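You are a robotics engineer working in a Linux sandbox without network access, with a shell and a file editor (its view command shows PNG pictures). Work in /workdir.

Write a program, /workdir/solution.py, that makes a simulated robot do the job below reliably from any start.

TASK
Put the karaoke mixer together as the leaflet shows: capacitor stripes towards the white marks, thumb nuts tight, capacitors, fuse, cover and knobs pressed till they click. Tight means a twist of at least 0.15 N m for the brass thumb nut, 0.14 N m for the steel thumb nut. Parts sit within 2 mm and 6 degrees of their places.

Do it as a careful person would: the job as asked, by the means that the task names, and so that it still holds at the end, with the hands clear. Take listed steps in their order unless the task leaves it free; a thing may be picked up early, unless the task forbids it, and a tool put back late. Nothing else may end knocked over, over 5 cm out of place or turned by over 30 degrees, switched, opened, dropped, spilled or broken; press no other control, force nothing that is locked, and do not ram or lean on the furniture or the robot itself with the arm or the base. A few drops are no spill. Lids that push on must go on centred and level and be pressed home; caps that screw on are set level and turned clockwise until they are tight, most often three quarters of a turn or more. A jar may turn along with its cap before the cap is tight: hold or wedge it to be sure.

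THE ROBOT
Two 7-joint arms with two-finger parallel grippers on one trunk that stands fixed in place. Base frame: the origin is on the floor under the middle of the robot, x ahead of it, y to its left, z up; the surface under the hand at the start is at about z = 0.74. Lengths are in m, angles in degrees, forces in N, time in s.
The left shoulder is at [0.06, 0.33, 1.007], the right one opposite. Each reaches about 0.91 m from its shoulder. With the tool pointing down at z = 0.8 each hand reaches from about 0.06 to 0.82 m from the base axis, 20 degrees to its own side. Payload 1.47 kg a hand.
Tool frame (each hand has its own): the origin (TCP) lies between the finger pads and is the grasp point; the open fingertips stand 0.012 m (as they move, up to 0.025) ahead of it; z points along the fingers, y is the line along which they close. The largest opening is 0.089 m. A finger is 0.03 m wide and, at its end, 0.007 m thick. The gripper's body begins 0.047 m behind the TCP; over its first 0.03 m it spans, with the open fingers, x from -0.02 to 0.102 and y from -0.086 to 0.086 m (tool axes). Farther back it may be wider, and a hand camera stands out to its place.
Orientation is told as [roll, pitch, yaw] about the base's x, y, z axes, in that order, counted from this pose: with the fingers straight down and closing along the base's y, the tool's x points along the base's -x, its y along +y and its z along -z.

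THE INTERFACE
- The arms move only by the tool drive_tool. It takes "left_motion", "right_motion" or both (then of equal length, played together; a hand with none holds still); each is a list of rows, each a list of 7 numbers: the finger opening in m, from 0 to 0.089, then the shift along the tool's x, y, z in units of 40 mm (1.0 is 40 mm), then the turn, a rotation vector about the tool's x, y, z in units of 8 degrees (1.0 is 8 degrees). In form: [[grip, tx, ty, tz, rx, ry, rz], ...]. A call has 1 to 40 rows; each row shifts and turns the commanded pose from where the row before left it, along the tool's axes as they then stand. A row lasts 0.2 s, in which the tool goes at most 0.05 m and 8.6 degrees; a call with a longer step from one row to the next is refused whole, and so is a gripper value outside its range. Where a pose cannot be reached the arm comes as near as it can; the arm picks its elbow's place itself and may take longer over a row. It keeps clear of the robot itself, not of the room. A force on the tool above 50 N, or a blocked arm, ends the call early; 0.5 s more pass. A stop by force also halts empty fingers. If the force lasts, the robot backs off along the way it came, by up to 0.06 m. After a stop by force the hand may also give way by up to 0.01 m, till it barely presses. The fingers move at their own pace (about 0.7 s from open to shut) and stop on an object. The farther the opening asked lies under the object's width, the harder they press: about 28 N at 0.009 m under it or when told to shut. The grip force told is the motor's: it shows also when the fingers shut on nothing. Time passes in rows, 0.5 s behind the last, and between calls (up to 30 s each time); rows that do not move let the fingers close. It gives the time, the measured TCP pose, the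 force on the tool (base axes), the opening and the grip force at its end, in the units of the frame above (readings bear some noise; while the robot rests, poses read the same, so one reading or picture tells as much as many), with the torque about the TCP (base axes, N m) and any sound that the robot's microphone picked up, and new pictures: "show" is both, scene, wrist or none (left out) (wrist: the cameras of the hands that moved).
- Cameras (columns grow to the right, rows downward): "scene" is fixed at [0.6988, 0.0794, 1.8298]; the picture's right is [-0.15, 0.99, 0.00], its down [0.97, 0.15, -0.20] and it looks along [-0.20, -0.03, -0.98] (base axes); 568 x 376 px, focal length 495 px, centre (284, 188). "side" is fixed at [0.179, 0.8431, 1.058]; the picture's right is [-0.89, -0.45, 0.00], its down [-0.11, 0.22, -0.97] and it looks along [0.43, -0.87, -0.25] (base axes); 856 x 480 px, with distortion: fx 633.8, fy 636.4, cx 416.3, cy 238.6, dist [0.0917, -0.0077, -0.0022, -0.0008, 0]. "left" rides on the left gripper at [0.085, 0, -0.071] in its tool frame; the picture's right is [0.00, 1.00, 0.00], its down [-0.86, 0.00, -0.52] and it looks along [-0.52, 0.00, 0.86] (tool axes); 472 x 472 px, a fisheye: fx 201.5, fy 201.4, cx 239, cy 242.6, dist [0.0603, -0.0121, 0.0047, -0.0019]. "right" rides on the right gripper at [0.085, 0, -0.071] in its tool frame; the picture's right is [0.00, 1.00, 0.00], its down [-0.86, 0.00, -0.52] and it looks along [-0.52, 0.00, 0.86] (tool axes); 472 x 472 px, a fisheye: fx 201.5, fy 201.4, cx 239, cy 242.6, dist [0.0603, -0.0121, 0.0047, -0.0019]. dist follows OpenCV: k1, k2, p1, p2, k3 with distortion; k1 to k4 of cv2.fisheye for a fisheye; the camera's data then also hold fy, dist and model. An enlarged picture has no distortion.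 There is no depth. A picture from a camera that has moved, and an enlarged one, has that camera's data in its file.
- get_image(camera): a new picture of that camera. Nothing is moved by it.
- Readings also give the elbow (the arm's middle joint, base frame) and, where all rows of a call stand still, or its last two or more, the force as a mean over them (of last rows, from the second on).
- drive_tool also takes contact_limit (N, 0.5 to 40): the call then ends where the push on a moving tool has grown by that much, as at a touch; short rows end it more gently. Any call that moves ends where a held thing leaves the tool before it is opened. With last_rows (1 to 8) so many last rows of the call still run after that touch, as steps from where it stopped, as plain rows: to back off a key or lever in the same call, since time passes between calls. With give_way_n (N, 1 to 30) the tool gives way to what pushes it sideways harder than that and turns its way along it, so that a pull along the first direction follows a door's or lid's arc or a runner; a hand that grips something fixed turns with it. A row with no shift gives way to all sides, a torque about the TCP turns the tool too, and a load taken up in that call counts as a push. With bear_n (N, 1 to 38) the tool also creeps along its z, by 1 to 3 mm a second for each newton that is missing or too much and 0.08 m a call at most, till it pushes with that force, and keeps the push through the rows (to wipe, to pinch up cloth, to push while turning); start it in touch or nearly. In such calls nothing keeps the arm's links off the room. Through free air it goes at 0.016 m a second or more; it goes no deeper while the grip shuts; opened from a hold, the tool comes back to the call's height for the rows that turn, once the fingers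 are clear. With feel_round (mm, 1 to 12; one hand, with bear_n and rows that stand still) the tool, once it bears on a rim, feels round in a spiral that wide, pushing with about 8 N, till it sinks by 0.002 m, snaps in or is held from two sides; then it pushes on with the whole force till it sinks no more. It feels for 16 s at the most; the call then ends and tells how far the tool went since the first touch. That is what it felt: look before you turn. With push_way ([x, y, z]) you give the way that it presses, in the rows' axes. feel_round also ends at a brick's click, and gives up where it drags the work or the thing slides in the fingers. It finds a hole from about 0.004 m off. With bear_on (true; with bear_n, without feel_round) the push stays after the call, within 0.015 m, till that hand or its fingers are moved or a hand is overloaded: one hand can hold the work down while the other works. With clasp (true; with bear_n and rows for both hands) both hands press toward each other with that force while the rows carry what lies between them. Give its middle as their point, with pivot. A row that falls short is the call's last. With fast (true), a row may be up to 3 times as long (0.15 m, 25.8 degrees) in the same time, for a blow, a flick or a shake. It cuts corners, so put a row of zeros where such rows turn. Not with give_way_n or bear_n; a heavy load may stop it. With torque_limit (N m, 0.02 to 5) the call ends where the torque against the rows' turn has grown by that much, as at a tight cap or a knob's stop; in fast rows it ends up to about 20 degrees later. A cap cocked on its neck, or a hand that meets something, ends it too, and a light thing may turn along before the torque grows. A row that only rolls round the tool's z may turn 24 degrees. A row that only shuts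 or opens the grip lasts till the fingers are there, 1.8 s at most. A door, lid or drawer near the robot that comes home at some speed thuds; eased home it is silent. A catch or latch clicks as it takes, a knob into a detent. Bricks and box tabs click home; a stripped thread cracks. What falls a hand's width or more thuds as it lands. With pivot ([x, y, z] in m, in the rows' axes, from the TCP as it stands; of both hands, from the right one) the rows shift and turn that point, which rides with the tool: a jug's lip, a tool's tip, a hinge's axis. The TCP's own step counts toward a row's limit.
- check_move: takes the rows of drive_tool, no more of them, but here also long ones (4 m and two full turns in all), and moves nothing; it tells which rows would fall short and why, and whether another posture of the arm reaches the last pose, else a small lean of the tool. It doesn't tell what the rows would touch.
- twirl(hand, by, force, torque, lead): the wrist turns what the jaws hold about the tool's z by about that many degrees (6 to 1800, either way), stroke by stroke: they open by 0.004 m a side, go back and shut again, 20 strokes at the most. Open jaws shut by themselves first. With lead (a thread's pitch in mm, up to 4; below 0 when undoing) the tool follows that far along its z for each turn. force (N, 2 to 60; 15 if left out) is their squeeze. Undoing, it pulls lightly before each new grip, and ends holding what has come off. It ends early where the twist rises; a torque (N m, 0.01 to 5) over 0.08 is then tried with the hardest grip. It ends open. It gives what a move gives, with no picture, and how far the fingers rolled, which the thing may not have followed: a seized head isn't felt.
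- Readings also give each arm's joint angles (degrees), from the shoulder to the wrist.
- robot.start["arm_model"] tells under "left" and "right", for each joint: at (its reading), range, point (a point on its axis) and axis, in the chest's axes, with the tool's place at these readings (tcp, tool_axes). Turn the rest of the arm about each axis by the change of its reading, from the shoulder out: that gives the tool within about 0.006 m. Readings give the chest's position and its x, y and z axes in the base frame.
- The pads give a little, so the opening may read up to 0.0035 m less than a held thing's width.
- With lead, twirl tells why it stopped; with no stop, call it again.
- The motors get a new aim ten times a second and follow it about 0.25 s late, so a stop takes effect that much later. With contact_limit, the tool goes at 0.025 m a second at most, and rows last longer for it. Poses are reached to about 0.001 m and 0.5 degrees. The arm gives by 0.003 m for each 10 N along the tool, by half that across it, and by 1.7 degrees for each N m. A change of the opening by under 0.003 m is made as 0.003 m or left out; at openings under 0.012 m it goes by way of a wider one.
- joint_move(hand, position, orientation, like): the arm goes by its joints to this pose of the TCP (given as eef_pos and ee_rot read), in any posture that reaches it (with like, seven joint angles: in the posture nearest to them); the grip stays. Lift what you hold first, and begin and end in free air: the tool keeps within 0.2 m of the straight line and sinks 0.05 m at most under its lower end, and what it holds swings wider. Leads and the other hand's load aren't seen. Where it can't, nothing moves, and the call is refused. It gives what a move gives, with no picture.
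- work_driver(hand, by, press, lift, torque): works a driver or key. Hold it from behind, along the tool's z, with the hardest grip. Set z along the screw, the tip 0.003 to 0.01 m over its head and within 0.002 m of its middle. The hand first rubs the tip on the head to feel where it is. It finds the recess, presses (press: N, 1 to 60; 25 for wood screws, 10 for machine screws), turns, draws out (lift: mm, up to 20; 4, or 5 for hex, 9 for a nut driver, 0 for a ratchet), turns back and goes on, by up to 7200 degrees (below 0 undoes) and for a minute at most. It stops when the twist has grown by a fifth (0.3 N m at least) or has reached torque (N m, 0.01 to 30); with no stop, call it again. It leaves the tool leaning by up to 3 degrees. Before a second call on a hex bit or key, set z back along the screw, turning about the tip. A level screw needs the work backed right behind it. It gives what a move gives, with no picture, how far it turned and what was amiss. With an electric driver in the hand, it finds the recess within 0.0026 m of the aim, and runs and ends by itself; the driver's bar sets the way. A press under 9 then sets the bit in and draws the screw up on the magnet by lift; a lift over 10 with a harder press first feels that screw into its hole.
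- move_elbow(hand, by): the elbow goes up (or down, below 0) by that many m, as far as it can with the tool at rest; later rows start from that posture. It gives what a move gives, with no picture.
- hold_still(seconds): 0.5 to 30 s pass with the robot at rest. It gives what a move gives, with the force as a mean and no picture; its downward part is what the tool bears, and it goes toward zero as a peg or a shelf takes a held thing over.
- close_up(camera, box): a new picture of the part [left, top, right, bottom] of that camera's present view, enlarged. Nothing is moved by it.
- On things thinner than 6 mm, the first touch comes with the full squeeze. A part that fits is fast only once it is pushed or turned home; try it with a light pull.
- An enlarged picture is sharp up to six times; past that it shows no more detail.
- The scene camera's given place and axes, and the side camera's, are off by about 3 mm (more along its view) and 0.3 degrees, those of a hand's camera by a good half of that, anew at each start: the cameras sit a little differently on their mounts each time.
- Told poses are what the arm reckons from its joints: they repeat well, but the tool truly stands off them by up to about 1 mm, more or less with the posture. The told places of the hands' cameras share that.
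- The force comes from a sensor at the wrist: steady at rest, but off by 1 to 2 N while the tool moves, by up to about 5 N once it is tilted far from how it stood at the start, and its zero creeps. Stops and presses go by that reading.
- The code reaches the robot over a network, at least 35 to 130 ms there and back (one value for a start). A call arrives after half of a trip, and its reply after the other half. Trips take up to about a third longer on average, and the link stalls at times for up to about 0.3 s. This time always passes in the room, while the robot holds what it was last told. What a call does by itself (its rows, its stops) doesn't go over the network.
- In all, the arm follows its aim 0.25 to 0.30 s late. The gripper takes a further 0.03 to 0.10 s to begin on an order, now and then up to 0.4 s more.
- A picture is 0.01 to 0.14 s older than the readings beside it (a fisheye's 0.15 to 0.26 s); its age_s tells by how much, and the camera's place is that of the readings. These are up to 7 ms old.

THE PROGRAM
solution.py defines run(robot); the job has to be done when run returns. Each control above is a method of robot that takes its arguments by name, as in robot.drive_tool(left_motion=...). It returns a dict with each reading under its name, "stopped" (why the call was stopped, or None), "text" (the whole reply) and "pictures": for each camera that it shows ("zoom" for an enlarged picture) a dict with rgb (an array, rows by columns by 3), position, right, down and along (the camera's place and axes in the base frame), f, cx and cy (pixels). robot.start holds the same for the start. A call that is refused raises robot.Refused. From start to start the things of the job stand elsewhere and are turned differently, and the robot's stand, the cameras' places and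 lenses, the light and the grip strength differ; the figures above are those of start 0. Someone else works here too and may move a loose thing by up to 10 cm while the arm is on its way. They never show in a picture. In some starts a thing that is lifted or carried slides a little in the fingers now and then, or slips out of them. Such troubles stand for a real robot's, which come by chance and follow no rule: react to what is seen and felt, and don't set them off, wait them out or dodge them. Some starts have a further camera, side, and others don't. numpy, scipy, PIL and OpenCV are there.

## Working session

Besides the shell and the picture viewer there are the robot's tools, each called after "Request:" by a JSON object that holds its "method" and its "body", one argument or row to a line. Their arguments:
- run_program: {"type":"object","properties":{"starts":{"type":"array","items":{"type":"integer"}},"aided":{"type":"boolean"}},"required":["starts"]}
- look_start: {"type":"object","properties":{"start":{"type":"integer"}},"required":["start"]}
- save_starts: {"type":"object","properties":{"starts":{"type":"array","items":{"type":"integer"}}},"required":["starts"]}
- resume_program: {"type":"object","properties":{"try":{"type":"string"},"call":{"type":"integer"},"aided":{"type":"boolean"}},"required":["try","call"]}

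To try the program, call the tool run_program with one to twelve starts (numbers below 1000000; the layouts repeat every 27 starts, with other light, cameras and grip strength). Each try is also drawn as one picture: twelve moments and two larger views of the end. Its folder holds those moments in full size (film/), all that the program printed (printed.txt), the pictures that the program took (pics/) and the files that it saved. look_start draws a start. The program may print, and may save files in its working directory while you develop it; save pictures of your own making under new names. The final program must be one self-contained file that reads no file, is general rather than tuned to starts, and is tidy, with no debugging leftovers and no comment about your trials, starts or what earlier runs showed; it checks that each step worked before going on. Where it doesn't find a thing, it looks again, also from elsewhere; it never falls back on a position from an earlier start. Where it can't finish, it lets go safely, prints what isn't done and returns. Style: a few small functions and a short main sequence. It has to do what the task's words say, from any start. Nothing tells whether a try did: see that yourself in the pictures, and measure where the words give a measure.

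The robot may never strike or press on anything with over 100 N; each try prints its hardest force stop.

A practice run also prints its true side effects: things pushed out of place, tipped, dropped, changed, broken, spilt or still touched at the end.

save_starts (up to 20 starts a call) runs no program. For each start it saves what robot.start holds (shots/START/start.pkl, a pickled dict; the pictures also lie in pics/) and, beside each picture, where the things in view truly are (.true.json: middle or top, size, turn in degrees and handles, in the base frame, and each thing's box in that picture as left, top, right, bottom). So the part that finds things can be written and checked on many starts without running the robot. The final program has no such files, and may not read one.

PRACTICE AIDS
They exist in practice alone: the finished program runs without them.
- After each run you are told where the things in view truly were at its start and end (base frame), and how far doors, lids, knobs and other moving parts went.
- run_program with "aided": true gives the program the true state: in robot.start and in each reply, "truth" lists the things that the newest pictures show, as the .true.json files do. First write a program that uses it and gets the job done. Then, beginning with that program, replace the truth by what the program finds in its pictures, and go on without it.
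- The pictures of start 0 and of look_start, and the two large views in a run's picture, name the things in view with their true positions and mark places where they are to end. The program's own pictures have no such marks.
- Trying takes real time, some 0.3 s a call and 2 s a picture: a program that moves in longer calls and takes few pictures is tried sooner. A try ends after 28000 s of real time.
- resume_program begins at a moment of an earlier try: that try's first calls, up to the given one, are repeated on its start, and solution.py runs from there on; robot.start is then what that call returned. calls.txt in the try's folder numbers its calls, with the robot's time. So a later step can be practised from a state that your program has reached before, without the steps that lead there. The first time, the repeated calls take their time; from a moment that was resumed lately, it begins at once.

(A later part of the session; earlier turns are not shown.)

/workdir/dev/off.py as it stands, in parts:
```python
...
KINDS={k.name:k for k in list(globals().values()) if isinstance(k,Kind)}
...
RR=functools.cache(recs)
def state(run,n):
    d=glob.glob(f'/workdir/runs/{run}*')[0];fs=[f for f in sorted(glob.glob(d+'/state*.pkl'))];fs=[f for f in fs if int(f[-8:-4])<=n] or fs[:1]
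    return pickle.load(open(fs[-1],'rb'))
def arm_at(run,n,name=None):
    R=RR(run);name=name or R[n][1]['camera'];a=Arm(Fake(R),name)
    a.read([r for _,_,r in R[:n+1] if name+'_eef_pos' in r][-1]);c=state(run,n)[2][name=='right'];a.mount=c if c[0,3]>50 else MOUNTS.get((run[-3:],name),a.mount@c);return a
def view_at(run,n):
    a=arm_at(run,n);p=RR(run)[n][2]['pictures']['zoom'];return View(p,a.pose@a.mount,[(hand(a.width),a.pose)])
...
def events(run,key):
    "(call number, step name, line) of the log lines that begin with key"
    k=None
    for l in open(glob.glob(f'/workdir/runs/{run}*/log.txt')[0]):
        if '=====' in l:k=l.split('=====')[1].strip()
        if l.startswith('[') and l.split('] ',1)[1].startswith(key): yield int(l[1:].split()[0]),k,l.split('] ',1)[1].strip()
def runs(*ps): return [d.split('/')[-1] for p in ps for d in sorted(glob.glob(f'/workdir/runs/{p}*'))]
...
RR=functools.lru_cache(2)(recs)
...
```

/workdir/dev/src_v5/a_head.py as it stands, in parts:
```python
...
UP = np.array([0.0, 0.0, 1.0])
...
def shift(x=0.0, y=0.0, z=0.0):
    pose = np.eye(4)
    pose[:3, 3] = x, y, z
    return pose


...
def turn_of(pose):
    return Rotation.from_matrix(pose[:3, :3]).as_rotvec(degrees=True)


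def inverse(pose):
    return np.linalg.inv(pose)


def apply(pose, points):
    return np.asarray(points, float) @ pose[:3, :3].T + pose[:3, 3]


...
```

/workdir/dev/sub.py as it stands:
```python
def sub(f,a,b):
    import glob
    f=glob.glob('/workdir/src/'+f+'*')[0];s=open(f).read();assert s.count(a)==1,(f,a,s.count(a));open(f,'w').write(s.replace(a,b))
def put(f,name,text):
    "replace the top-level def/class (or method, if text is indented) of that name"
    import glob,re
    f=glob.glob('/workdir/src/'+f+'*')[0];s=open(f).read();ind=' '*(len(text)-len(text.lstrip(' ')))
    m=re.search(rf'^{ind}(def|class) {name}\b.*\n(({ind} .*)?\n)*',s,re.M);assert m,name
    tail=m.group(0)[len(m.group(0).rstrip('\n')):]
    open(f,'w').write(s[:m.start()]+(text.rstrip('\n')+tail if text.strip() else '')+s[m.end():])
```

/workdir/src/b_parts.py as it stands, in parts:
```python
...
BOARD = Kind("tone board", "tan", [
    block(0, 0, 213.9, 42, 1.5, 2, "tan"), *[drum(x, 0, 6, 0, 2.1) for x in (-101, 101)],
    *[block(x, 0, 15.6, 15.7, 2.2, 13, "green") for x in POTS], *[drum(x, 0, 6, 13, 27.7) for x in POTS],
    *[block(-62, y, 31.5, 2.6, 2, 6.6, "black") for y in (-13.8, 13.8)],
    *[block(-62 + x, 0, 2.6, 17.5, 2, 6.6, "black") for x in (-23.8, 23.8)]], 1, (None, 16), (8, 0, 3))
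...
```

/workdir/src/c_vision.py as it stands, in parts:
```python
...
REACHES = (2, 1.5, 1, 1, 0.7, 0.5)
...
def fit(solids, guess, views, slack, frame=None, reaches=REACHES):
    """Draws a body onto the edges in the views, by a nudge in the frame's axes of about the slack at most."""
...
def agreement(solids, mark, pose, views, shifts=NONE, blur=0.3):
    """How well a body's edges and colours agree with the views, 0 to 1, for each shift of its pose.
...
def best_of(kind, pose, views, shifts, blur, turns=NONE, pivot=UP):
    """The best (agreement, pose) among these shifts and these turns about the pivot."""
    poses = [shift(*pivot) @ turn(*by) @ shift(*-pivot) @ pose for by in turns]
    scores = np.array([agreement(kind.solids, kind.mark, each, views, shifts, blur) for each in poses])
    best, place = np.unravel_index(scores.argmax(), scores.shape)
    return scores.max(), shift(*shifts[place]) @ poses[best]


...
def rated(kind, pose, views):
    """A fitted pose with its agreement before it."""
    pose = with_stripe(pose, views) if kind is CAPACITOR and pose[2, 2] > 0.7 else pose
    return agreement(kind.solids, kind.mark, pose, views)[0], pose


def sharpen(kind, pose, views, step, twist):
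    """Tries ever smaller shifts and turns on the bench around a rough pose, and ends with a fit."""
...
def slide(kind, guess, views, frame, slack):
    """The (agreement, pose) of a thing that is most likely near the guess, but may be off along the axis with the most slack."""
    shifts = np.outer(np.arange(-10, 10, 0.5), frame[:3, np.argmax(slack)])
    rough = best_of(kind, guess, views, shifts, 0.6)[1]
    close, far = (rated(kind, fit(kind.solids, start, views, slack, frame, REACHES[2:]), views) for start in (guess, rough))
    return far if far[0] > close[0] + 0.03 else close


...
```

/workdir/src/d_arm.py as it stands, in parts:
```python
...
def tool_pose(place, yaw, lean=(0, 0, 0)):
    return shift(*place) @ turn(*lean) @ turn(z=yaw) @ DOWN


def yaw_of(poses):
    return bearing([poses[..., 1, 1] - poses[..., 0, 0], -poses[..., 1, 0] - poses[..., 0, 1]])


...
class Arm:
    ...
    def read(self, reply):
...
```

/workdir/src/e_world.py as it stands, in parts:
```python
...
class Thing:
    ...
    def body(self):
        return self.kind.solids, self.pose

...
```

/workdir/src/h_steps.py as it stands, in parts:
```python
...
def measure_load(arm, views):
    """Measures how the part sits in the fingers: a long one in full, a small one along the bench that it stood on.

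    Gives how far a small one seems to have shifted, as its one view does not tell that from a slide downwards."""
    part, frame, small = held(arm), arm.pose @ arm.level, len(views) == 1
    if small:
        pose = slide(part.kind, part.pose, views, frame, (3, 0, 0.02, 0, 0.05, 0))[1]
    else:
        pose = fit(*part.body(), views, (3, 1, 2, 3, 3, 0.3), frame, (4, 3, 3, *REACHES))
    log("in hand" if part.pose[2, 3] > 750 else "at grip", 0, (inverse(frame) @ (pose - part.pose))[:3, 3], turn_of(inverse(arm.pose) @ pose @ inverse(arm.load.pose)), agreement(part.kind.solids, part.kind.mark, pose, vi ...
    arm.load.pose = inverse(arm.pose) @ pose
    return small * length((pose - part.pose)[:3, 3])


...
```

```bash
cd /workdir && cat src/e_world.py src/f_plan.py src/g_grasp.py
```

```text
# ---------------------------------------------------------------- the bench

MAP_CORNER, MAP_SIZE = np.array([150, -800]), np.array([1000, 1600])
PLAIN, FAINT = 0.42, 0.3  # the least agreement at which a thing counts as seen: anywhere, and where it is expected


@dataclass(eq=False)
class Thing:
    kind: Kind
    pose: np.ndarray

    def body(self):
        return self.kind.solids, self.pose

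    def region(self, margin=0):
        return apply(self.pose, corners(self.kind.solids) + margin * CUBE)

    def settled(self):
        """Whether it rests on the bench in the usual way."""
        return np.allclose(self.pose[2], (shift(z=BENCH) @ rests(self.kind)[0])[2], atol=0.05)

    def regions(self, margin):
        """What to take pictures of: a small thing as a whole, a long one by halves."""
        region = self.region(margin)
        return [(region + end.mean(0)) / 2 for end in (region[:4], region[4:])] if self.kind.solids[0].half[0] > 50 else [region]


def cells(points):
    x, y = (np.clip(points[..., axis] - MAP_CORNER[axis] + 0.5, 0, MAP_SIZE[axis] - 1).astype(int) for axis in (0, 1))
    return x, y


def relief(bodies):
    """A map of the heights of these bodies (solids, pose) over the bench, with a cell for each mm."""
    shapes = [apply(pose, rims(solid, 2)[:, :3] if solid.round else corners([solid])) for solids, pose in bodies for solid in solids]
    heights = np.zeros(MAP_SIZE, np.float32)
    for points in sorted(shapes, key=lambda points: points[:, 2].max()):
        cv2.fillConvexPoly(heights, cv2.convexHull(np.int32(points[:, 1::-1] - MAP_CORNER[::-1] + 0.5)), points[:, 2].max() - BENCH)
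    return heights


def overturned(kind):
    return shift(z=corners(kind.solids)[-1, 2]) @ turn(x=180)


def rests(kind, count=4):
    """How a thing of this kind may rest on the bench, the usual way first: on its foot, on so many sides, on its top."""
    if kind is LEAFLET:
        return [turn(z=-90) @ turn(x=75)]
    half = corners(kind.solids)[-1]
    sides = [shift(z=half[k % 2]) @ turn(y=90) @ turn(z=90 * k) for k in range(count) if half[0] < 50]
    return sides if kind is FUSE else [np.eye(4), *sides] + [overturned(kind)] * (kind in (CAPACITOR, KNOB, BIG_KNOB, RADIO))


class Bench:
    """The arms, and all that they know of the things before them."""

    def __init__(self, robot):
        self.arms = [Arm(robot, "left"), Arm(robot, "right")]
        self.things, self.backdrop, self.refuted = [], [], []
        self.clutter = np.zeros(MAP_SIZE, np.uint8)
        self.ground = []        # places where things have stood, so that there is bench between them
        self.fallen = set()     # the kinds of which one has left the fingers
        self.todo = list(STEPS)
        self.chassis = CHASSIS  # with all that has been fitted to it
        self.span = 375         # how far the kit spreads along the wall from the middle of its leaflet

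    def known(self, kind):
        return [thing for thing in self.things if thing.kind is kind]

    @property
    def mixer(self):
        return self.known(self.chassis)[0]

    def tick_off(self):
        """Notes that the first step is done: its part belongs to the mixer from now on."""
        step, mixer = self.todo.pop(0), self.mixer
        solids = [solid._replace(middle=tuple(np.add(solid.middle, step.seat))) for solid in step.kind.solids]
        self.chassis = mixer.kind = replace(self.chassis, solids=self.chassis.solids + solids)

    def bodies(self, but=None):
        return [thing.body() for thing in self.things if thing is not but and thing.kind is not LEAFLET] + self.backdrop

    def neighbours(self):
        """The room to leave for other leaflets: along the wall on the right, beyond the last part that lies there."""
        if not self.backdrop:
            return []
        (_, leaflet), (_, ground) = self.backdrop
        x, y, _ = apply(inverse(ground), [thing.pose[:3, 3] for thing in self.things]).T
        self.span = x[y > -50].max(initial=self.span)
        return [(SHEET, leaflet @ shift(self.span + middle)) for middle in (260, 680)]

    def missing(self):
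        kinds = [self.chassis, LEAFLET] + [step.kind for step in self.todo]
        for thing in self.things + [arm.load for arm in self.arms if arm.load]:
            kinds.remove(thing.kind)
        return kinds

    def vacant(self, x, y, z):
        """Whether no known thing lies over this point."""
        return in_sight(self.bodies(), np.array([x, y, 2000]), np.array([[x, y, z + 2]]))[0]

    def doubt(self, thing):
        """What speaks against a find: a close look has refuted it before, it lies oddly, or far from the kit."""
        place = thing.pose[:3, 3]
        refuted = sum(each.kind is thing.kind and length(each.pose[:3, 3] - place) < 15
                      and each.pose[2, :3] @ thing.pose[2, :3] > 0.7 for each in self.refuted)
        return 0.15 * refuted + 0.05 * (not thing.settled()) + max(0, abs(place[1]) - 450) / 1000

    def credible(self, found):
        """Those of these finds (agreement, thing) that are plain and still missing, the surest first."""
        for score, thing in best_first((score - self.doubt(thing), thing) for score, thing in found):
            x, y, z = thing.region().mean(0)
            if score > PLAIN and thing.kind in self.missing() and self.vacant(x, y, BENCH if thing.settled() else z):
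                log("found", thing.kind.name, round(score, 2), thing.pose[:3, 3], round(bearing(thing.pose[:, 1]) - 90), thing.settled() or thing.pose[:3, 2] * 57)
                yield thing

    def find(self, kinds, views):
        """Notes the missing things of these kinds that the views show settled on the bench."""
        found = [(score, Thing(kind, pose)) for kind in dict.fromkeys(self.missing()) if kind in kinds
                 for score, pose in search(kind, rests(kind)[0], BENCH, views, self.vacant)]
        for thing in self.credible(found):
            self.things.append(thing)
            self.ground += list(thing.region()[:, :2])
            bodies = [thing.body()]
            if thing.kind is LEAFLET:
                bodies = self.backdrop = [(SHEET, thing.pose), (WALL, thing.pose @ turn(x=-75))]
            for view in views:
                view.block(bodies)

    def find_fallen(self, kind, views):
        """Notes a thing that may also lie on its side, on other things or aslant, if half of the views show it."""
        def possible(x, y, z):
            borne = z < BENCH + 8 or not self.vacant(x, y, z - 9 - max(kind.solids[0].half) / 5)
            return borne and self.vacant(x, y, z) and np.mean([view.inside(view.project((x, y, z))) for view in views]) >= 0.5

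        ways = product(rests(kind, 4 // (kind.symmetry or 4)), np.arange(BENCH, BENCH + 50, 6))
        found = best_first(each for rest, floor in ways for each in search(kind, rest, floor, views, possible)[:2])
        for _, level in found[:6]:
            score, aslant = tumble(kind, level, views)
            if near(aslant, level, 50, 50):
                found.append((score - 0.06, aslant))  # a freer fit always agrees a little better
        self.things += islice(self.credible((score, Thing(kind, pose)) for score, pose in found), 1)

    def find_clutter(self, views):
        """Notes where the views show something other than the bench, the known things and their shadows."""
        places = grid(750, 4) + (640, 0, BENCH)
        seen, bare = np.zeros((2, len(places)), bool)
        for view in views:
            shown = np.flatnonzero(view.inside(view.project(places)))
            shown = shown[view.unblocked(places[shown])]
            columns, rows = view.project(places[shown]).astype(int).T
            contrast = cv2.morphologyEx(np.log(view.rgb[..., 1] + 10), cv2.MORPH_GRADIENT, np.ones((5, 5)))
            seen[shown] = True
            bare[shown] |= ((contrast < 0.13) & (view.likeness("pale") > 0.5))[rows, columns]
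        self.clutter[:] = 0
        self.clutter[cells(places[seen & ~bare])] = 1
        heights = np.minimum(relief(self.bodies()), 50)
        shaded = (cv2.dilate(heights, np.ones((19, 19))) > 0) | (cv2.blur(heights, (71, 71)) > 6)
        specks = cv2.boxFilter(self.clutter, -1, (21, 21), normalize=False) < 9
        self.clutter = cv2.dilate(self.clutter * ~(shaded | specks), np.ones((13, 13)))


class Terrain:
    """The obstacles on the bench, with ever wider margins around them."""

    def __init__(self, bench, but=None):
        self.heights, self.clutter = relief(bench.bodies(but) + bench.neighbours()), bench.clutter
        self.ground = bench.ground
        self.margins = [(cv2.dilate(self.heights, cv2.getStructuringElement(cv2.MORPH_ELLIPSE, (size, size))), cost)
                        for size, cost in ((1, 12), (5, 6), (11, 2), (23, 0.6))]

    def has_room(self, kind, pose):
        """Whether a thing of this kind stays clear of all others at this pose."""
        low, high = corners(kind.solids)[[0, -1]]
        where = cells(apply(pose, np.mgrid[low[0]:high[0]:30j, low[1]:high[1]:15j, low[2]:high[2]:2j].T))
        return not ((self.margins[1][0][where] > 1) | (self.clutter[where] > 0)).any()

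    def clash(self, poses, points):
        """A cost that grows as these points of a hand or a part near an obstacle, for each of its poses."""
        poses = np.float32(shift(z=-BENCH) @ poses)
        places = np.float32(points) @ poses[:, :3, :3].swapaxes(1, 2) + poses[:, None, :3, 3]
        where, heights = cells(places), places[..., 2]
        costs = sum(cost * np.sqrt(np.maximum(tops[where] - heights, 0).max(1)) for tops, cost in self.margins)
        return costs + np.sqrt((self.clutter[where] * (heights < 35)).sum(1))


# ---------------------------------------------------------------- getting about

CRUISE = BENCH + 60  # nothing on the bench stands as high


def raised(pose, points):
    return shift(z=max(0, CRUISE - apply(pose, points)[:, 2].min())) @ pose


def lift(arm):
    if apply(arm.pose, arm.bulk())[:, 2].min() < CRUISE - 3:
        arm.move(raised(arm.pose, arm.bulk()), step=15)


def travel(bench, arm, goal):
    """Parks the other arm, then goes up, across and down to the goal, round whatever stands in the way."""
    def route(limit, lean):
        bends = [tool_pose((min(end[0, 3], limit), *end[1:3, 3]), yaw_of(end), lean * lean_of(end)) for end in (arm.pose, goal)]
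        return np.array([raised(pose, points) for pose in arm.path([*bends, goal], 25 if arm.load else 40)])

    other = bench.arms[arm.side > 0]
    if goal is not arm.home and not near(other.pose, other.home, 20, 20):
        travel(bench, other, other.home)
    lift(arm)
    arm.raise_elbow()
    points, terrain = arm.bulk(), Terrain(bench)
    routes = [route(limit, lean) for lean in (1, 0.4) for limit in range(950, 400, -60)]
    arm.move(*min(routes, key=lambda poses: (terrain.clash(poses, points) + arm.strain(poses) / 10 + 0.5).sum())[1:], goal)


def overlook(bench, x, y, regions, but=None):
    """Views of these regions from high above this place on the bench, by an empty hand, best that on their side."""
    arm = min(bench.arms, key=lambda arm: (bool(arm.load), -arm.side * regions[0][:, 1].mean()))
    place = np.clip(x, 400, 640), np.clip(y, -425, 425) + 135 * arm.side, 1060
    arm.opening = 89
    travel(bench, arm, tool_pose(place, 90 * arm.side, (-15 * arm.side, 0, 0)))
    return arm.look(regions, bench.bodies(but))


def survey(bench, x):
    """Looks over the whole bench, along a line at this x, for all that is missing."""
    views = []
    for y in (425, 250, 75, -425, -250, -75):
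        views += overlook(bench, x, y, [(middle, y, BENCH) + CUBE * (165, 165, 0) for middle in (535, 785)])
    bench.find([bench.chassis], views)
    if bench.things and not bench.backdrop:
        bench.find([FACE_PLATE, COVER], views)
        bench.find([LEAFLET], views)
    if bench.backdrop:
        bench.find([FACE_PLATE, COVER, BOARD, TRANSFORMER], views)
        if DISC in bench.missing():  # its hub may have passed for a nut
            bench.things = [thing for thing in bench.things if thing.kind is not STEEL_NUT]
        bench.find(set(bench.missing()) - {STEEL_NUT}, views)
        bench.find([STEEL_NUT], views)
        bench.find_clutter(views)


def look_for(bench, kind):
    """A thing of this kind; if none is known, looks over the bench, and again from elsewhere."""
    for x in (640, 520, 580, None):
        if bench.known(kind):
            return bench.known(kind)[-1]
        if x:
            survey(bench, x)
    raise DeadEnd(f"no {kind.name} is to be seen")


def look_around(bench, thing, sides):
    """Views of the bench all round a thing's place, from above these shifts of it."""
    regions = [(*region.mean(0)[:2], BENCH) + CUBE * (135, 135, 0) for region in thing.regions(40)]
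    return [view for side in sides for view in overlook(bench, *thing.pose[:2, 3] + side, regions)]


def look_for_fallen(bench, thing):
    bench.fallen.add(thing.kind)
    bench.find_fallen(thing.kind, look_around(bench, thing, [(0, -150), (0, 150), (-200, 0)]))


def recheck(bench, thing):
    """Forgets a thing that is no longer seen at its place, and looks for it anew."""
    bench.things.remove(thing)
    if thing.kind is not bench.chassis:
        bench.refuted.append(thing)
    if thing.kind in bench.fallen:
        look_for_fallen(bench, thing)
    else:
        bench.find([thing.kind], look_around(bench, thing, [(0, 0)]))


def calibrate(bench):
    """Finds how each hand's camera truly sits on its mount, from the fingertips seen before two backgrounds."""
    for arm in bench.arms:
        sights, error = arm.look_at_tips(), 0 * UP
        travel(bench, arm, arm.home)
        sights += arm.look_at_tips()
        for step in (1, 0.5, 0.25, 0.1):
            shifts = error + lattice(10, step)
            error = shifts[sum(view.darkness(tip, shifts, step) for tip, view in sights).argmax()]
        arm.mount = shift(*-error) @ arm.mount
        log("calibrated", arm.name, error, [view.darkness(tip, error[None], 0.3)[0].round(2) for tip, view in sights])


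# ---------------------------------------------------------------- choosing a grasp

Grasp = namedtuple("Grasp", "tool width approach opening cost")  # the tool's poses are in the part's frame
Plan = namedtuple("Plan", "cost arm grasp goal direct")
NO_PLAN = Plan(np.inf, None, None, None, False)
PITCHES = (0, -1, 1, -4, 4, -8, 8, -15, 15, -22, 22, -30, 30, 40, 48, 56, 60, 64)
RELAY = 22  # the cost of setting a part down on the way


def upright(pose):
    return pose[2, 2] > 0.7


def tilt(tools):
    return np.degrees(np.arccos(np.clip(-tools[:, 2, 2], -1, 1)))


def pinches(part):
    """The ways in which the fingers can close on a part: a frame at the grip point with z upwards, and the width along its y."""
    kind, pose, top = part.kind, part.pose, corners(part.kind.solids)[-1, 2]
    if abs(pose[2, 2]) > 0.7:
        base = shift(*kind.grip) if upright(pose) else overturned(kind) @ shift(z=2)
        return [(base @ turn(z=yaw), kind.spans[yaw % 180 == 0]) for yaw in range(0, 360, 90 if kind.symmetry else 15)]
    place = *apply(pose, 0.75 * top * UP)[:2], part.region()[:, 2].min() + 0.2
    base = inverse(pose) @ shift(*place) @ turn(z=bearing(pose[:, 2]))
    across = [(base @ turn(z=yaw), kind.spans[int(abs(pose[2, 0]) > 0.7)]) for yaw in (0, 180)]
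    return across + [(base @ shift(-top / 4) @ turn(z=yaw), top) for yaw in (90, 270)]


def stances(part, width, rough):
    """How the hand may come down on a part: (skew, shift of the fingers, opening).

    Askew it reaches farther and keeps off what stands close behind, but only wide parts then stay true in the grip."""
    yield 0, (0, 0, 0), width + 9
    yield 0, (0, 0, 0), width + 5
    if width > 50:
        for way, skew, play in product((-1, 1), range(0, 25 if rough else 13, 4), (9, 21, 33)):
            angle = np.radians(skew)
            opening = min((width + play) / np.cos(angle) + 8 * angle, 89)
            rise = fingertip(width) - fingertip(opening) + opening / 2 * angle
            up = min(0, 10 - rise)
            aside = (opening / np.cos(angle) - width - 9) / 2 - (15 - up) * np.tan(angle)
            if rise + width / 2 * angle < part.kind.grip[2] + 10:
                yield from ((way * skew, (along, way * aside, up), opening) for along in ((0, -55, 55) if rough else (0,)))
    elif rough and part.kind.symmetry and upright(part.pose):
        for skew in (-20, -14, -8, 8, 14, 20):
            opening = width + 9 + 0.5 * abs(skew)
            yield skew, (0, 0, opening / 2 * abs(np.radians(skew))), opening


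def grasps(part, rough=False):
    """The ways to take a part, with the lowest corner of the fingers a little past its grip point."""
    for level, width in (pinch for pinch in pinches(part) if pinch[1]):
        for (skew, (along, aside, up), opening), pitch in product(stances(part, width, rough), PITCHES):
            past = 5 if abs(pitch) == 1 else 1.5 / max(np.tan(np.radians(abs(pitch))), 0.1)
            tool = shift(np.sign(pitch) * past) @ turn(y=pitch) @ shift(-15 * np.sign(pitch), 0, fingertip(width)) @ DOWN
            shut, approach = shift(along, 0, up) @ turn(x=-0.7 * skew), shift(along, aside, up) @ turn(x=-skew)
            cost = 0.1 * abs(along) + 0.2 * abs(aside) + 0.6 * abs(skew) + 4 * (abs(pitch) == 1) + 7 * (opening < width + 9)
            yield Grasp(level @ shut @ tool, width, level @ approach @ tool, round(opening), cost)


def picks(bench, terrain, part, ways, goals, lean):
    """The cheapest (cost, arm, grasp) that take the part and lean the hand so much at most at one of the goals."""
    found = []
    for grasp, arm in product(ways, bench.arms):
        pick = (part.pose @ grasp.approach)[None]
        if (tilt(goals @ grasp.tool) < lean).any() and (strain := arm.strain(pick)[0]) < 100:
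            change = np.tanh(length(turn_of(inverse(arm.pose) @ pick[0])) / 30)
            found.append((grasp.cost + strain + change + terrain.clash(pick, skin(grasp.opening))[0], arm, grasp))
    return sorted(found, key=lambda each: each[0])[:120]


def plans(bench, terrain, part, ways, goals, lean):
    """For each goal the cheapest plan that brings the part there by one of these grasps."""
    best = [NO_PLAN] * len(goals)
    for start, arm, grasp in picks(bench, terrain, part, ways, goals, lean):
        places = goals @ grasp.tool
        costs = start + arm.strain(places) + 0.2 * tilt(places)
        for k in np.flatnonzero(costs < [min(plan.cost, 100) for plan in best]):
            cost = costs[k] + terrain.clash(places[[k]], skin(round(grasp.width) + 7))[0]
            best[k] = cheapest([best[k], Plan(cost, arm, grasp, goals[k], False)])
    return sorted((plan for plan in best if plan.arm), key=lambda plan: plan.cost)


def cheapest(some):
    return min(some, key=lambda plan: plan.cost, default=NO_PLAN)


def seat_plan(bench, terrain, part, step):
    seats = np.array([bench.mixer.pose @ shift(*step.seat) @ turn(z=360 * k / step.turns) for k in range(step.turns)])
    return cheapest(plans(bench, terrain, part, grasps(part), seats, step.lean))._replace(direct=True)


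def free_poses(terrain, kind, rest):
    """Poses at which a part could be set down on the bare bench to rest in this way, within easy reach."""
    room = cv2.distanceTransform(np.uint8(terrain.heights + terrain.clutter == 0), cv2.DIST_L2, 3)
    spots = np.array(sorted(grid(440, 35), key=length)) + (520, 0, BENCH)
    spots = spots[(room[cells(spots)] > 38) & (Delaunay(terrain.ground).find_simplex(spots[:, :2]) >= 0)]
    poses = (shift(*spot) @ turn(z=yaw) @ rest for spot in spots for yaw in range(0, 360, 30))
    return np.reshape(list(islice((pose for pose in poses if terrain.has_room(kind, pose)), 120)), (-1, 4, 4))


def relay_plan(bench, terrain, part, step, best):
    """The cheaper of this plan and one that brings the part to a place from which its seat is easy to reach."""
    ways = grasps(part, rough=True) if best.cost > RELAY + 5 else []
    for plan in plans(bench, terrain, part, ways, free_poses(terrain, part.kind, rests(part.kind)[0]), 65):
        if RELAY + plan.cost + 5 < best.cost:
            onward = seat_plan(bench, terrain, Thing(part.kind, plan.goal), step)
            best = cheapest([best, plan._replace(cost=RELAY + plan.cost + onward.cost)])
    return best


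def rescue_plans(bench, terrain, part):
    """Plans that bring a fallen part to the bare bench, where the fingers may touch down first.

    Cheapest are those that right it, then those that lay it crosswise, as a hand can right it from there."""
    ways, usual = list(grasps(part, rough=True)), rests(part.kind)[0]
    for rest in rests(part.kind):
        for plan in plans(bench, terrain, part, ways, shift(z=4) @ free_poses(terrain, part.kind, rest), 65):
            onward = 38 * (1 - rest[2, :3] @ usual[2, :3]) + 10 * abs(plan.goal[0, 2])
            yield plan._replace(cost=plan.cost + onward, goal=shift(z=-4) @ plan.goal)


def choose(bench, part, step):
    """A plan that brings the part to its seat, or a stage nearer. The first grip on a fallen part is inexact."""
    terrain = Terrain(bench, part)
    best = seat_plan(bench, terrain, part, step)
    if part.settled():
        best = relay_plan(bench, terrain, part, step, best)
    else:
        best = cheapest([best._replace(cost=best.cost + 15), *rescue_plans(bench, terrain, part)])
    if best.cost > 100:
        raise Setback("no hand can get at it")
    log("plan", best.arm.name, round(best.cost, 1), "direct" if best.direct else (best.goal[:3, 3], round(best.goal[2, 2])), "yaw", round(yaw_of(part.pose @ best.grasp.tool)), round(yaw_of(best.goal @ best.grasp.tool)), "lean", lean_of(part.pose @ best.grasp.approach)[:2], best.grasp.opening)
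    return best


def pull_plan(bench):
    """A plan that draws the chassis to where an upright hand reaches all studs; None if it does so now."""
    def strain(pose):
        studs = [apply(pose, step.seat) + 30 * UP for step in STEPS if step.torque]
        return sum(min(arm.strain(tool_pose(stud, 180)) for arm in bench.arms) for stud in studs)

    mixer, terrain, rim = bench.mixer, Terrain(bench, bench.mixer), rims(CHASSIS.solids[0], 4)[:, :3]
    goals = np.array([shift(*way) @ mixer.pose @ turn(z=yaw) for way in grid(42, 7) for yaw in (-8, 0, 8)])
    goals = goals[[strain(goal) + RELAY < strain(mixer.pose) and terrain.has_room(CHASSIS, goal) for goal in goals]]
    best = cheapest(plan._replace(cost=plan.cost + strain(plan.goal) + terrain.clash(plan.goal[None], rim)[0])
                    for plan in plans(bench, terrain, mixer, grasps(mixer), goals, 30))
    return best if best.cost < 100 else None
```

```bash
cd /workdir && cat dev/off.py && cat dev/rec.py && cat dev/sub.py && ls /tmp/*.py | tail -30
```

```text
import pickle,glob,sys,time
def src():
    return ''.join(open(f).read() for f in sorted(glob.glob('/workdir/src/*.py')))
exec(src())
np.set_printoptions(precision=2,suppress=True,linewidth=170)
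def recs(run):
    f=open(glob.glob(f'/workdir/runs/{run}*/rec.pkl')[0] if not run.endswith('.pkl') else run,'rb');out=[]
    while 1:
        try: out.append(pickle.load(f))
        except (EOFError,pickle.UnpicklingError): return out
def mont(ims,cols,sc=1,out='/workdir/pics/m.png'):
    h=max(i.shape[0] for i in ims);w=max(i.shape[1] for i in ims)
    ims=[np.pad(i,((0,h-i.shape[0]),(0,w-i.shape[1]),(0,0))) for i in ims]
    ims=[cv2.resize(i,None,fx=sc,fy=sc,interpolation=cv2.INTER_AREA) for i in ims]
    while len(ims)%cols: ims.append(ims[0]*0)
    cv2.imwrite(out,np.vstack([np.hstack(ims[i:i+cols]) for i in range(0,len(ims),cols)]))
def bgr(rgb): return np.ascontiguousarray(np.clip(rgb,0,255)[...,::-1].astype(np.uint8))
def draw(v,bodies,im=None,col=(0,0,255),sp=1.5):
    im=bgr(v.rgb) if im is None else im
    for S,T in bodies:
        for u in v.project(apply(T,outline(S,apply(inverse(T),v.eye),sp)[0])): cv2.circle(im,tuple((u*16).astype(int)),11,col,-1,cv2.LINE_AA,4)
    return im
def ray(pic,u,v):
    T=camera_pose(pic);return T[:3,3],T[:3,:3]@[(u-pic['cx'])/pic['f'],(v-pic['cy'])/pic['f'],1]
def onz(pic,u,v,z=740):
    e,d=ray(pic,u,v);return e+d*(z-e[2])/d[2]
class Fake:
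    def __init__(s,R): s.R=R;s.start=R[0][2]
    def close_up(s,**k): return s.q.pop(0)
def survey_views(run):
    R=recs(run);f=Fake(R);out=[];extra=[]
    for n in('left','right'):
        a=Arm(f,n);L=[]
        for name,k,r in R[1:]:
            if name=='drive_tool': a.read(r)
            if name=='close_up' and k['camera']==n: L.append((r,a.pose.copy()))
        vs=[View(r['pictures']['zoom'],a.correction,[(hand(a.width),p)]) for r,p in L];out+=vs[-6:-2];extra.append((a,vs[:-6],vs[-2:]))
    T={}
    for r in R:
        for t in r[2].get('truth') or []: T[t['name'],tuple(t['centre'])]=t
    return out,list(T.values()),extra
def true_of(kind,T): return [t for t in T if t['name'].endswith(kind.name)]
def cal(vs,T,ex,far=False):
    t=true_of(CHASSIS,T)[0];C=shift(*np.multiply(t['centre'][:2],1e3),740)@turn(z=t['yaw']);out=[]
    for i,(a,v,_) in enumerate(ex):
        X,C2=calibrate(C,v);out.append(np.r_[X[:3,3],turn_of(X),C2[:2,3]-C[:2,3],turn_of(C2@inverse(C))[2],[agreement(CHASSIS.solids,'green',C2,[u])[0] for u in v]])
        for u in vs[4*i:4*i+4]:u.correct(X)
    return out
def log(*a):
    if VERBOSE: print(*a)
VERBOSE=0
KINDS={k.name:k for k in list(globals().values()) if isinstance(k,Kind)}
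def bench_from(state,start=None):
    start=start or pickle.load(open('/workdir/shots/0/start.pkl','rb'))
    b=Bench(Fake([('start',{},start)]));b.things=[Thing(KINDS[n],p) for n,p in state[0]];b.clutter=state[1]
    L=[t for t in b.things if t.kind is LEAFLET][0];b.backdrop=[(SHEET,L.pose),(WALL,L.pose@turn(x=-75))];b.ground=[p for t in b.things for p in t.region()[:,:2]]
    for a in b.arms:a.pose=a.home.copy();a.roll=a.roll_at(a.pose)
    return b
def mapim(b):
    h=relief(b.bodies());im=cv2.applyColorMap(np.uint8(np.clip(h*4+30*(h>0),0,255)),cv2.COLORMAP_VIRIDIS);im[b.clutter>0]=(0,0,255);return im[150:850,100:1500][::-1,::-1].copy()
import functools,os
RR=functools.cache(recs)
def state(run,n):
    d=glob.glob(f'/workdir/runs/{run}*')[0];fs=[f for f in sorted(glob.glob(d+'/state*.pkl'))];fs=[f for f in fs if int(f[-8:-4])<=n] or fs[:1]
    return pickle.load(open(fs[-1],'rb'))
def arm_at(run,n,name=None):
    R=RR(run);name=name or R[n][1]['camera'];a=Arm(Fake(R),name)
    a.read([r for _,_,r in R[:n+1] if name+'_eef_pos' in r][-1]);c=state(run,n)[2][name=='right'];a.mount=c if c[0,3]>50 else MOUNTS.get((run[-3:],name),a.mount@c);return a
def view_at(run,n):
    a=arm_at(run,n);p=RR(run)[n][2]['pictures']['zoom'];return View(p,a.pose@a.mount,[(hand(a.width),a.pose)])
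def pic(run,n):
    im=bgr(RR(run)[n][2]['pictures']['zoom']['rgb']);cv2.putText(im,f'{run[-3:]}:{n}',(2,16),0,.6,(0,255,255),1);return im
def mixer_at(run,n,views,fitted=()):
    P=state(run,n)[0][0][1];K=replace(CHASSIS,solids=CHASSIS.solids+[x._replace(middle=tuple(np.add(x.middle,st.seat))) for st in fitted for x in st.kind.solids])
    q,P=sharpen(K,P,views,5,2);return K,P,fit(K.solids,P,views,(3,3,2,.01,.01,2))
def zoomed(v,bodies,c,half,size=378):
    u=v.project(c);k=size/(2*half/v.pixel_size(c));w=copy(v);M=np.array([[k,0,size/2-k*u[0]],[0,k,size/2-k*u[1]]])
    w.rgb=cv2.warpAffine(v.rgb,M,(size,size),flags=cv2.INTER_CUBIC);w.matrix=v.matrix@np.vstack([M,[0,0,1]]).T
    return draw(w,bodies,bgr(255*(np.clip(w.rgb,0,255)/255)**.6),sp=1.2)
import re
def events(run,key):
    "(call number, step name, line) of the log lines that begin with key"
    k=None
    for l in open(glob.glob(f'/workdir/runs/{run}*/log.txt')[0]):
        if '=====' in l:k=l.split('=====')[1].strip()
        if l.startswith('[') and l.split('] ',1)[1].startswith(key): yield int(l[1:].split()[0]),k,l.split('] ',1)[1].strip()
def runs(*ps): return [d.split('/')[-1] for p in ps for d in sorted(glob.glob(f'/workdir/runs/{p}*'))]
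def bench_at(run,n):
    st=state(run,n);b=bench_from(st)
    while len(b.todo)>st[3]:b.tick_off()
    return b
def truth_at(run,n,name):
    for _,_,r in RR(run)[n::-1]:
        T=[t for t in r.get('truth') or [] if name in t['name']]
        if T:return T
RR=functools.lru_cache(2)(recs)
def resurvey(run):
    "the bench after the first survey, with the clutter found anew"
    b=bench_at(run,50);R=RR(run);vs=[view_at(run,i).behind(b.bodies()) for i in [i for i,(n,k,r) in enumerate(R[:49]) if n=='close_up'][:12]]
    b.find_clutter(vs);return b,vs
MOUNTS=pickle.load(open('/tmp/X2.pkl','rb'))
import pickle,sys,time
np.set_printoptions(precision=1,suppress=True,linewidth=170,legacy='1.25')
class Rec:
    def __init__(s,robot):
        global REC
        REC=s;s.r=robot;s.start=robot.start;s.Refused=robot.Refused;s.f=open('rec.pkl','wb');s.n=0;s.t=robot.start.get('time_s',0);s.truth=robot.start.get('truth');s.last=robot.start
        pickle.dump(('start',{},dict(robot.start)),s.f)
    def __getattr__(s,name):
        if name.startswith('__'): raise AttributeError(name)
        def call(**k):
            r=getattr(s.r,name)(**k);s.n+=1;s.t=r.get('time_s',s.t);s.last=r
            if r.get('truth'):s.truth=r['truth']
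            pickle.dump((name,k,dict(r)),s.f);s.f.flush()
            ls=[l[:110] for l in r['text'].split('\n') if not l.startswith(('time','left_','right_','chest','left joints','right joints','stops so far')) and 'changed by as much' not in l and 'mean' not in l]
            if ls and name not in('close_up','get_image'): log('   >',name,'|'.join(ls))
            return r
        return call
def log(*a): print(f'[{REC.n} {REC.t:.0f}]',*a)
sys.stdout=open('log.txt','w',buffering=1)
def save(b):
    pickle.dump(([(t.kind.name,t.pose) for t in b.things],b.clutter,[a.mount for a in b.arms],len(b.todo),[a.opening for a in b.arms]),open(f'state{REC.n:04d}.pkl','wb'));return ''
def sub(f,a,b):
    import glob
    f=glob.glob('/workdir/src/'+f+'*')[0];s=open(f).read();assert s.count(a)==1,(f,a,s.count(a));open(f,'w').write(s.replace(a,b))
def put(f,name,text):
    "replace the top-level def/class (or method, if text is indented) of that name"
    import glob,re
    f=glob.glob('/workdir/src/'+f+'*')[0];s=open(f).read();ind=' '*(len(text)-len(text.lstrip(' ')))
    m=re.search(rf'^{ind}(def|class) {name}\b.*\n(({ind} .*)?\n)*',s,re.M);assert m,name
    tail=m.group(0)[len(m.group(0).rstrip('\n')):]
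    open(f,'w').write(s[:m.start()]+(text.rstrip('\n')+tail if text.strip() else '')+s[m.end():])
/tmp/d6.py
/tmp/d7.py
/tmp/d8.py
/tmp/d9.py
/tmp/e.py
/tmp/e1.py
/tmp/e2.py
/tmp/e3.py
/tmp/e4.py
/tmp/e5.py
/tmp/e6.py
/tmp/e7.py
/tmp/f0.py
/tmp/g0.py
/tmp/g1.py
/tmp/g2.py
/tmp/g3.py
/tmp/g4.py
/tmp/g5.py
/tmp/g6.py
/tmp/g7.py
/tmp/g8.py
/tmp/g9.py
/tmp/h1.py
/tmp/h2.py
/tmp/m.py
/tmp/t.py
/tmp/x.py
/tmp/y.py
/tmp/z.py
```

```bash
cd /workdir && cat dev/rng.sh; sh dev/rng.sh 028_start112 495 560 2>&1 | cut -c1-150 | head -50
```

```text
# rng.sh run a b [filter-out]
grep -v "elbow\|found\|${4:-@@@}" /workdir/runs/$1/log.txt | awk -F'[[ ]' -v a=$2 -v b=$3 '($2>=a&&$2<=b)' | sed 's/  */ /g; s/\[ /[/g; s/ \]/]/g; s/-0\. /0 /g; s/\. / /g; s/\.\]/]/g; s/^\[\([0-9]*\) [0-9]*\]/\1/' | cut -c1-130
495 mixer 0.52 [-0.1 -0.3 -0] -0.1
495 CHECK heat sink 0 [-0.3 0.5 0.4] [-0.1 -0.1 -0.4] 0.73
495 ===== tone board 
495 plan left 4.9 direct yaw -62 90 lean [7.1 3.8] 25
500 inspect tone board 0.74 [-0.3 -0.2 -0] -0.0
500 plan left 3.9 direct yaw -62 90 lean [7.1 3.7] 25
502 at pick [-0.1 0 -0.7]
503 gripped 16.0 16
506 at grip 0 [0.2 -0.1 0.2] [-0.1 0.3 0.3] 0.71 16.0
512 in hand 0 [0.7 0 1.9] [0.3 -1.4 -0.3] 0.54 16.0
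512 mixer 0.48 [-0.4 0.3 -0] 0.4
514 lowered [-0.3 -0.3 2.6]
514 before [594.7 -110.9 791.5] [-0.4, 0.5, 1.1]
515 bore 8 {} [595.2 -111.4 791.5] [-2.8, 3.0, 8.1]
516 eased [594.8 -111.1 792.3] [-0.1, 0.2, 0.1]
517 lowered [0.4 -0.2 2.6]
517 before [595.2 -111.3 791.5] [0.1, 0.0, 0.8]
518 bore 8 {} [595.3 -111.5 791.5] [-3.5, 3.3, 8.0]
519 eased [595.1 -111.5 792.1] [0.0, 0.2, 0.0]
520 lowered [0 0 2.5]
520 before [595.1 -111.5 791.4] [-0.1, 0.2, 0.8]
521 > drive_tool the left tool went since the first touch: [-0.0053, 0.0009, -0.0006]
521 bore 8 {'feel_round': 3} [589.9 -110.5 790.9] [8.7, -1.7, 7.7]
522 eased [587.7 -109.2 791] [8.6, -1.3, 1.3]
523 lowered [0.1 0 2]
523 SUNK 0 [-7.2 1.4 2]
523 SETBACK it does not go into its seat
527 lowered [0.6 0.3 11.7]
529 ===== tone board 
529 plan left 10.9 direct yaw 180 91 lean [0 -8] 25
533 inspect tone board 0.75 [0.3 0.2 -0] 0.3
533 plan left 10.8 direct yaw -180 91 lean [0 -8] 25
535 at pick [-0.2 0.2 0.4]
536 gripped 16.0 16
539 at grip 0 [0 0 0.2] [-0.3 -0.1 0.1] 0.7 16.0
545 in hand 0 [0.1 -0.1 2.8] [0.5 -1.7 -0.1] 0.54 16.0
545 mixer 0.48 [-6.2 0.8 -0] -1.0
547 lowered [0.9 -0.2 2.5]
547 before [589.5 -109.7 791.1] [-0.2, 0.2, 0.8]
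548 bore 8 {} [589.5 -109.8 791.1] [-3.7, 3.5, 8.1]
549 eased [589.4 -109.7 791.6] [-0.1, 0.2, -0.1]
550 lowered [0.1 -0.4 2.5]
550 before [589.5 -110.1 791.1] [-0.3, 0.3, 0.6]
551 bore 8 {} [589.5 -110.2 791.1] [-4.0, 3.8, 7.9]
552 eased [589.4 -109.9 791.8] [-0.2, 0.3, 0.0]
553 lowered [0.1 -0.4 2.6]
553 before [589.5 -110.3 791.2] [-0.2, 0.3, 0.3]
554 > drive_tool the left tool went since the first touch: [-0.0095, 0.0016, -0.0002]
554 bore 8 {'feel_round': 3} [580 -108.6 790.9] [5.3, 1.9, 1.8]
555 eased [579.9 -108.6 791] [6.1, 1.3, 0.2]
```

```bash
cd /workdir && cat > /tmp/k1.py <<'X'
exec(open('/workdir/dev/off.py').read())
def case(run,ngrip,nhand,name,kind):
    # load pose from the grip views
    R=RR(run)
    a=arm_at(run,ngrip,name)
    vs=[view_at(run,n) for n in (ngrip-1,ngrip)]
    st=state(run,ngrip)
    P=[p for n,p in st[0] if n==kind.name][0]
    P=sharpen(kind,P,vs,3,5)[1]
    level=inverse(a.pose)@tool_pose(apply(a.pose,20*UP),yaw_of(a.pose))
    P=fit(kind.solids,P,vs,(3,1,2,3,3,.3),a.pose@level,(4,3,3,*REACHES))
    hold=inverse(a.pose)@P
    a=arm_at(run,nhand,name);vs=[view_at(run,n) for n in (nhand-2,nhand-1)]
    P=a.pose@hold;frame=a.pose@level
    for dz in (0,2,4,6,8):
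        Q=fit(kind.solids,shift(z=-dz)@P,vs,(3,1,2,3,3,.3),frame,(4,3,3,*REACHES))
        print(run,nhand,dz,(inverse(frame)@(Q-P))[:3,3],turn_of(inverse(a.pose)@Q@inverse(hold)),agreement(kind.solids,kind.mark,Q,vs)[0].round(2))
case('028_start112',506,512,'left',BOARD)
case('028_start112',539,545,'left',BOARD)
X
python3 /tmp/k1.py; grep -h "in hand" runs/025*/log.txt runs/027*/log.txt runs/028*/log.txt | awk '{print $(NF-1)}' | sort -n | uniq -c | head -20
```

```text
028_start112 512 0 [0.69 0.   1.88] [ 0.25 -1.46 -0.3 ] 0.54
028_start112 512 2 [0.84 0.03 4.46] [ 0.13  0.4  -0.35] 0.68
028_start112 512 4 [0.94 0.05 4.39] [ 0.1   0.48 -0.36] 0.67
028_start112 512 6 [0.92 0.05 4.42] [ 0.1   0.46 -0.36] 0.68
028_start112 512 8 [0.86 0.04 4.48] [ 0.11  0.45 -0.36] 0.68
028_start112 545 0 [ 0.06 -0.06  2.77] [ 0.44 -1.68 -0.13] 0.54
028_start112 545 2 [-0.01 -0.05  5.22] [ 0.36  0.13 -0.16] 0.65
028_start112 545 4 [-0.   -0.05  5.29] [ 0.36  0.18 -0.16] 0.66
028_start112 545 6 [-0.02 -0.05  5.35] [ 0.35  0.23 -0.16] 0.66
028_start112 545 8 [-0.02 -0.05  5.35] [ 0.35  0.23 -0.16] 0.66
      1 0.34
      2 0.39
      2 0.4
      2 0.41
      1 0.44
      2 0.46
      1 0.47
      5 0.48
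      2 0.49
      2 0.51
      4 0.52
      6 0.53
      7 0.54
      5 0.55
      7 0.56
      6 0.57
      9 0.58
      9 0.59
      5 0.6
      9 0.61
```

```bash
cd /workdir && cat > /tmp/e8.py <<'X'
exec(open('/workdir/dev/sub.py').read())
put('c_','slide','''def slide(kind, guess, views, frame, slack, reaches=REACHES[2:]):
    """The (agreement, pose) of a thing that is most likely near the guess, but may be off along its slackest axis."""
    shifts = np.outer(np.arange(-10, 10, 0.5), frame[:3, np.argmax(slack)])
    rough = best_of(kind, guess, views, shifts, 0.6)[1]
    close, far = (rated(kind, fit(kind.solids, start, views, slack, frame, reaches), views) for start in (guess, rough))
    return far if far[0] > close[0] + 0.03 else close
''')
sub('h_','''        pose = fit(*part.body(), views, (3, 1, 2, 3, 3, 0.3), frame, (4, 3, 3, *REACHES))''','''        pose = slide(part.kind, part.pose, views, frame, (3, 1, 3.5, 3, 3, 0.3), (4, 3, 3, *REACHES))[1]''')
X
python3 /tmp/e8.py; cat > /tmp/k2.py <<'X'
exec(open('/workdir/dev/off.py').read())
def case(run,ngrip,nhand,kind):
    R=RR(run);name=R[ngrip][1]['camera']
    a=arm_at(run,ngrip,name)
    vs=[view_at(run,n) for n in (ngrip-1,ngrip)]
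    st=state(run,ngrip)
    P=[p for n,p in st[0] if n==kind.name][0]
    q,P=sharpen(kind,P,vs,3,5)
    if q<.45: return
    level=inverse(a.pose)@tool_pose(apply(a.pose,20*UP),yaw_of(a.pose))
    P0=fit(kind.solids,P,vs,(3,1,2,3,3,.3),a.pose@level,(4,3,3,*REACHES))
    P=slide(kind,P,vs,a.pose@level,(3,1,3.5,3,3,.3),(4,3,3,*REACHES))[1]
    d0=(P-P0)[:3,3]
    hold=inverse(a.pose)@P
    a=arm_at(run,nhand,name);vs=[view_at(run,n) for n in (nhand-2,nhand-1)]
    P=a.pose@hold;frame=a.pose@level
    Q=fit(kind.solids,P,vs,(3,1,2,3,3,.3),frame,(4,3,3,*REACHES))
    s,Q2=slide(kind,P,vs,frame,(3,1,3.5,3,3,.3),(4,3,3,*REACHES))
    print(run,kind.name[:5],d0.round(1),(inverse(frame)@(Q-P))[:3,3].round(1),agreement(kind.solids,kind.mark,Q,vs)[0].round(2),(inverse(frame)@(Q2-Q))[:3,3].round(1),s.round(2))
for run in runs('025')+['028_start112','027_start111']:
    g=list(events(run,'at grip'))
    for n,k,l in events(run,'in hand'):
        if k in('tone board','face plate','cover'):
            case(run,max(x[0] for x in g if x[0]<n),n,KINDS[k])
X
python3 /tmp/k2.py
```

```text
025_start193 tone  [ 0.  0. -0.] [-0. -0.  0.] 0.71 [ 0. -0. -0.] 0.71
025_start193 face  [-0. -0.  0.] [-0.  -0.   0.1] 0.79 [ 0. -0. -0.] 0.81
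025_start193 cover [ 0. -0. -0.] [0.  0.  0.1] 0.69 [-0. -0. -0.] 0.69
025_start198 tone  [-0. -0.  0.] [-0. -0.  0.] 0.7 [ 0.  0. -0.] 0.7
025_start198 face  [-0.  0.  0.] [-0. -0.  0.] 0.83 [-0. -0.  0.] 0.83
025_start198 cover [ 2.   0.2 -0.9] [ 0. -0.  0.] 0.71 [ 0.  0. -0.] 0.71
025_start201 tone  [ 0.  0. -0.] [-0. -0.  0.] 0.7 [ 0. -0.  0.] 0.7
025_start201 face  [ 0.  0. -0.] [-0.  -0.   0.1] 0.79 [-0.  0. -0.] 0.8
025_start201 cover [ 0. -0. -0.] [-0.1 -0.   0.1] 0.68 [-0.  0.  0.] 0.68
025_start202 tone  [-0.  0. -0.] [ 0.1  0.  -0. ] 0.66 [ 0. -0. -0.] 0.66
025_start202 face  [-0. -0.  0.] [ 0.  -0.1  0. ] 0.79 [-0. -0.  0.] 0.79
025_start202 face  [-0. -0. -0.] [-0.1  0.   0.1] 0.83 [ 0.  0. -0.] 0.83
025_start202 cover [0. 0. 0.] [-0.   0.1 -0. ] 0.65 [ 0. -0.  0.] 0.65
025_start206 tone  [ 0. -0.  0.] [-0.1  0.   0. ] 0.69 [ 0. -0. -0.] 0.69
025_start206 face  [-0. -0.  0.] [-0.   0.1  0.1] 0.8 [0. 0. 0.] 0.8
025_start206 cover [-0.  0.  0.] [-0.3 -0.2  0.4] 0.67 [-0.  0.  0.] 0.69
025_start207 tone  [-0. -0. -0.] [-0.  -0.   0.1] 0.69 [0. 0. 0.] 0.69
025_start207 face  [-0. -0. -0.] [-0.  -0.1  0. ] 0.83 [-0. -0.  0.] 0.83
025_start207 cover [0. 0. 0.] [-0.  0.  0.] 0.69 [ 0.  0. -0.] 0.69
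025_start208 tone  [-0.  0. -0.] [-0.  0.  0.] 0.65 [ 0. -0. -0.] 0.65
025_start208 face  [ 0. -0.  0.] [-0.  -0.1  0.1] 0.82 [-0. -0.  0.] 0.82
025_start208 cover [ 0.  0. -0.] [0. 0. 0.] 0.61 [-0.  0.  0.] 0.61
025_start211 tone  [ 0. -0. -0.] [-0.1  0.   0.1] 0.67 [-0. -0.  0.] 0.67
025_start211 face  [ 0.  0. -0.] [-0.1 -0.1  0.3] 0.81 [-0.  0.  0.] 0.82
025_start215 tone  [ 0. -0.  0.] [-0.  0. -0.] 0.72 [ 0.  0. -0.] 0.72
025_start215 face  [-0.  0. -0.] [-0.  -0.   0.1] 0.85 [-0. -0.  0.] 0.85
025_start215 cover [ 0. -0. -0.] [-0.1  0.1  0.1] 0.72 [-0.  0.  0.] 0.72
028_start112 tone  [0. 0. 0.] [0.7 0.  1.9] 0.54 [0.2 0.  2.5] 0.67
028_start112 tone  [ 0. -0. -0.] [ 0.1 -0.1  2.7] 0.54 [-0.1  0.   2.6] 0.66
028_start112 tone  [ 0. -0. -0.] [ 0. -0.  0.] 0.73 [-0. -0.  0.] 0.73
028_start112 face  [ 0. -0. -0.] [-0.  0.  0.] 0.82 [-0. -0.  0.] 0.82
027_start111 tone  [-0.  0. -0.] [-0.1  0.   0.1] 0.65 [-0.  0.  0.] 0.65
027_start111 face  [-0.  0. -0.] [-0.  -0.   0.1] 0.83 [0. 0. 0.] 0.83
027_start111 face  [ 0. -0. -0.] [-0.1 -0.   0.1] 0.83 [ 0.  0. -0.] 0.83
027_start111 face  [ 0. -0. -0.] [-0. -0.  0.] 0.83 [0. 0. 0.] 0.83
027_start111 face  [ 0.  0. -0.] [0.1 0.  3.6] 0.82 [-0. -0.  0.] 0.82
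027_start111 cover [ 0. -0. -0.] [ 0.1  0.1 -0.1] 0.68 [ 0.  0. -0.] 0.68
027_start111 cover [-0.  0. -0.] [-0.4 -0.2  1.4] 0.55 [0.5 0.1 0.9] 0.62
027_start111 cover [ 0. -0. -0.] [0.  0.1 0.1] 0.64 [ 0. -0.  0.] 0.64
027_start111 cover [-0. -0. -0.] [-0.8  0.5 -1.3] 0.56 [-0. -0. -0.] 0.56
027_start111 cover [-0.  -0.1 -0. ] [0.1 0.7 0.1] 0.58 [ 0. -0.  0.] 0.57
027_start111 cover [ 0.  0. -0.] [-0.7 -1.5 -0.7] 0.55 [0.5 1.1 0.7] 0.59
027_start111 cover [-0. -0. -0.] [ 0.1 -0.2 -0.1] 0.58 [ 0. -0. -0.] 0.58
027_start111 cover [ 0. -0. -0.] [-1.2  0.6  1.1] 0.64 [ 1.2 -0.9  3.2] 0.69
```

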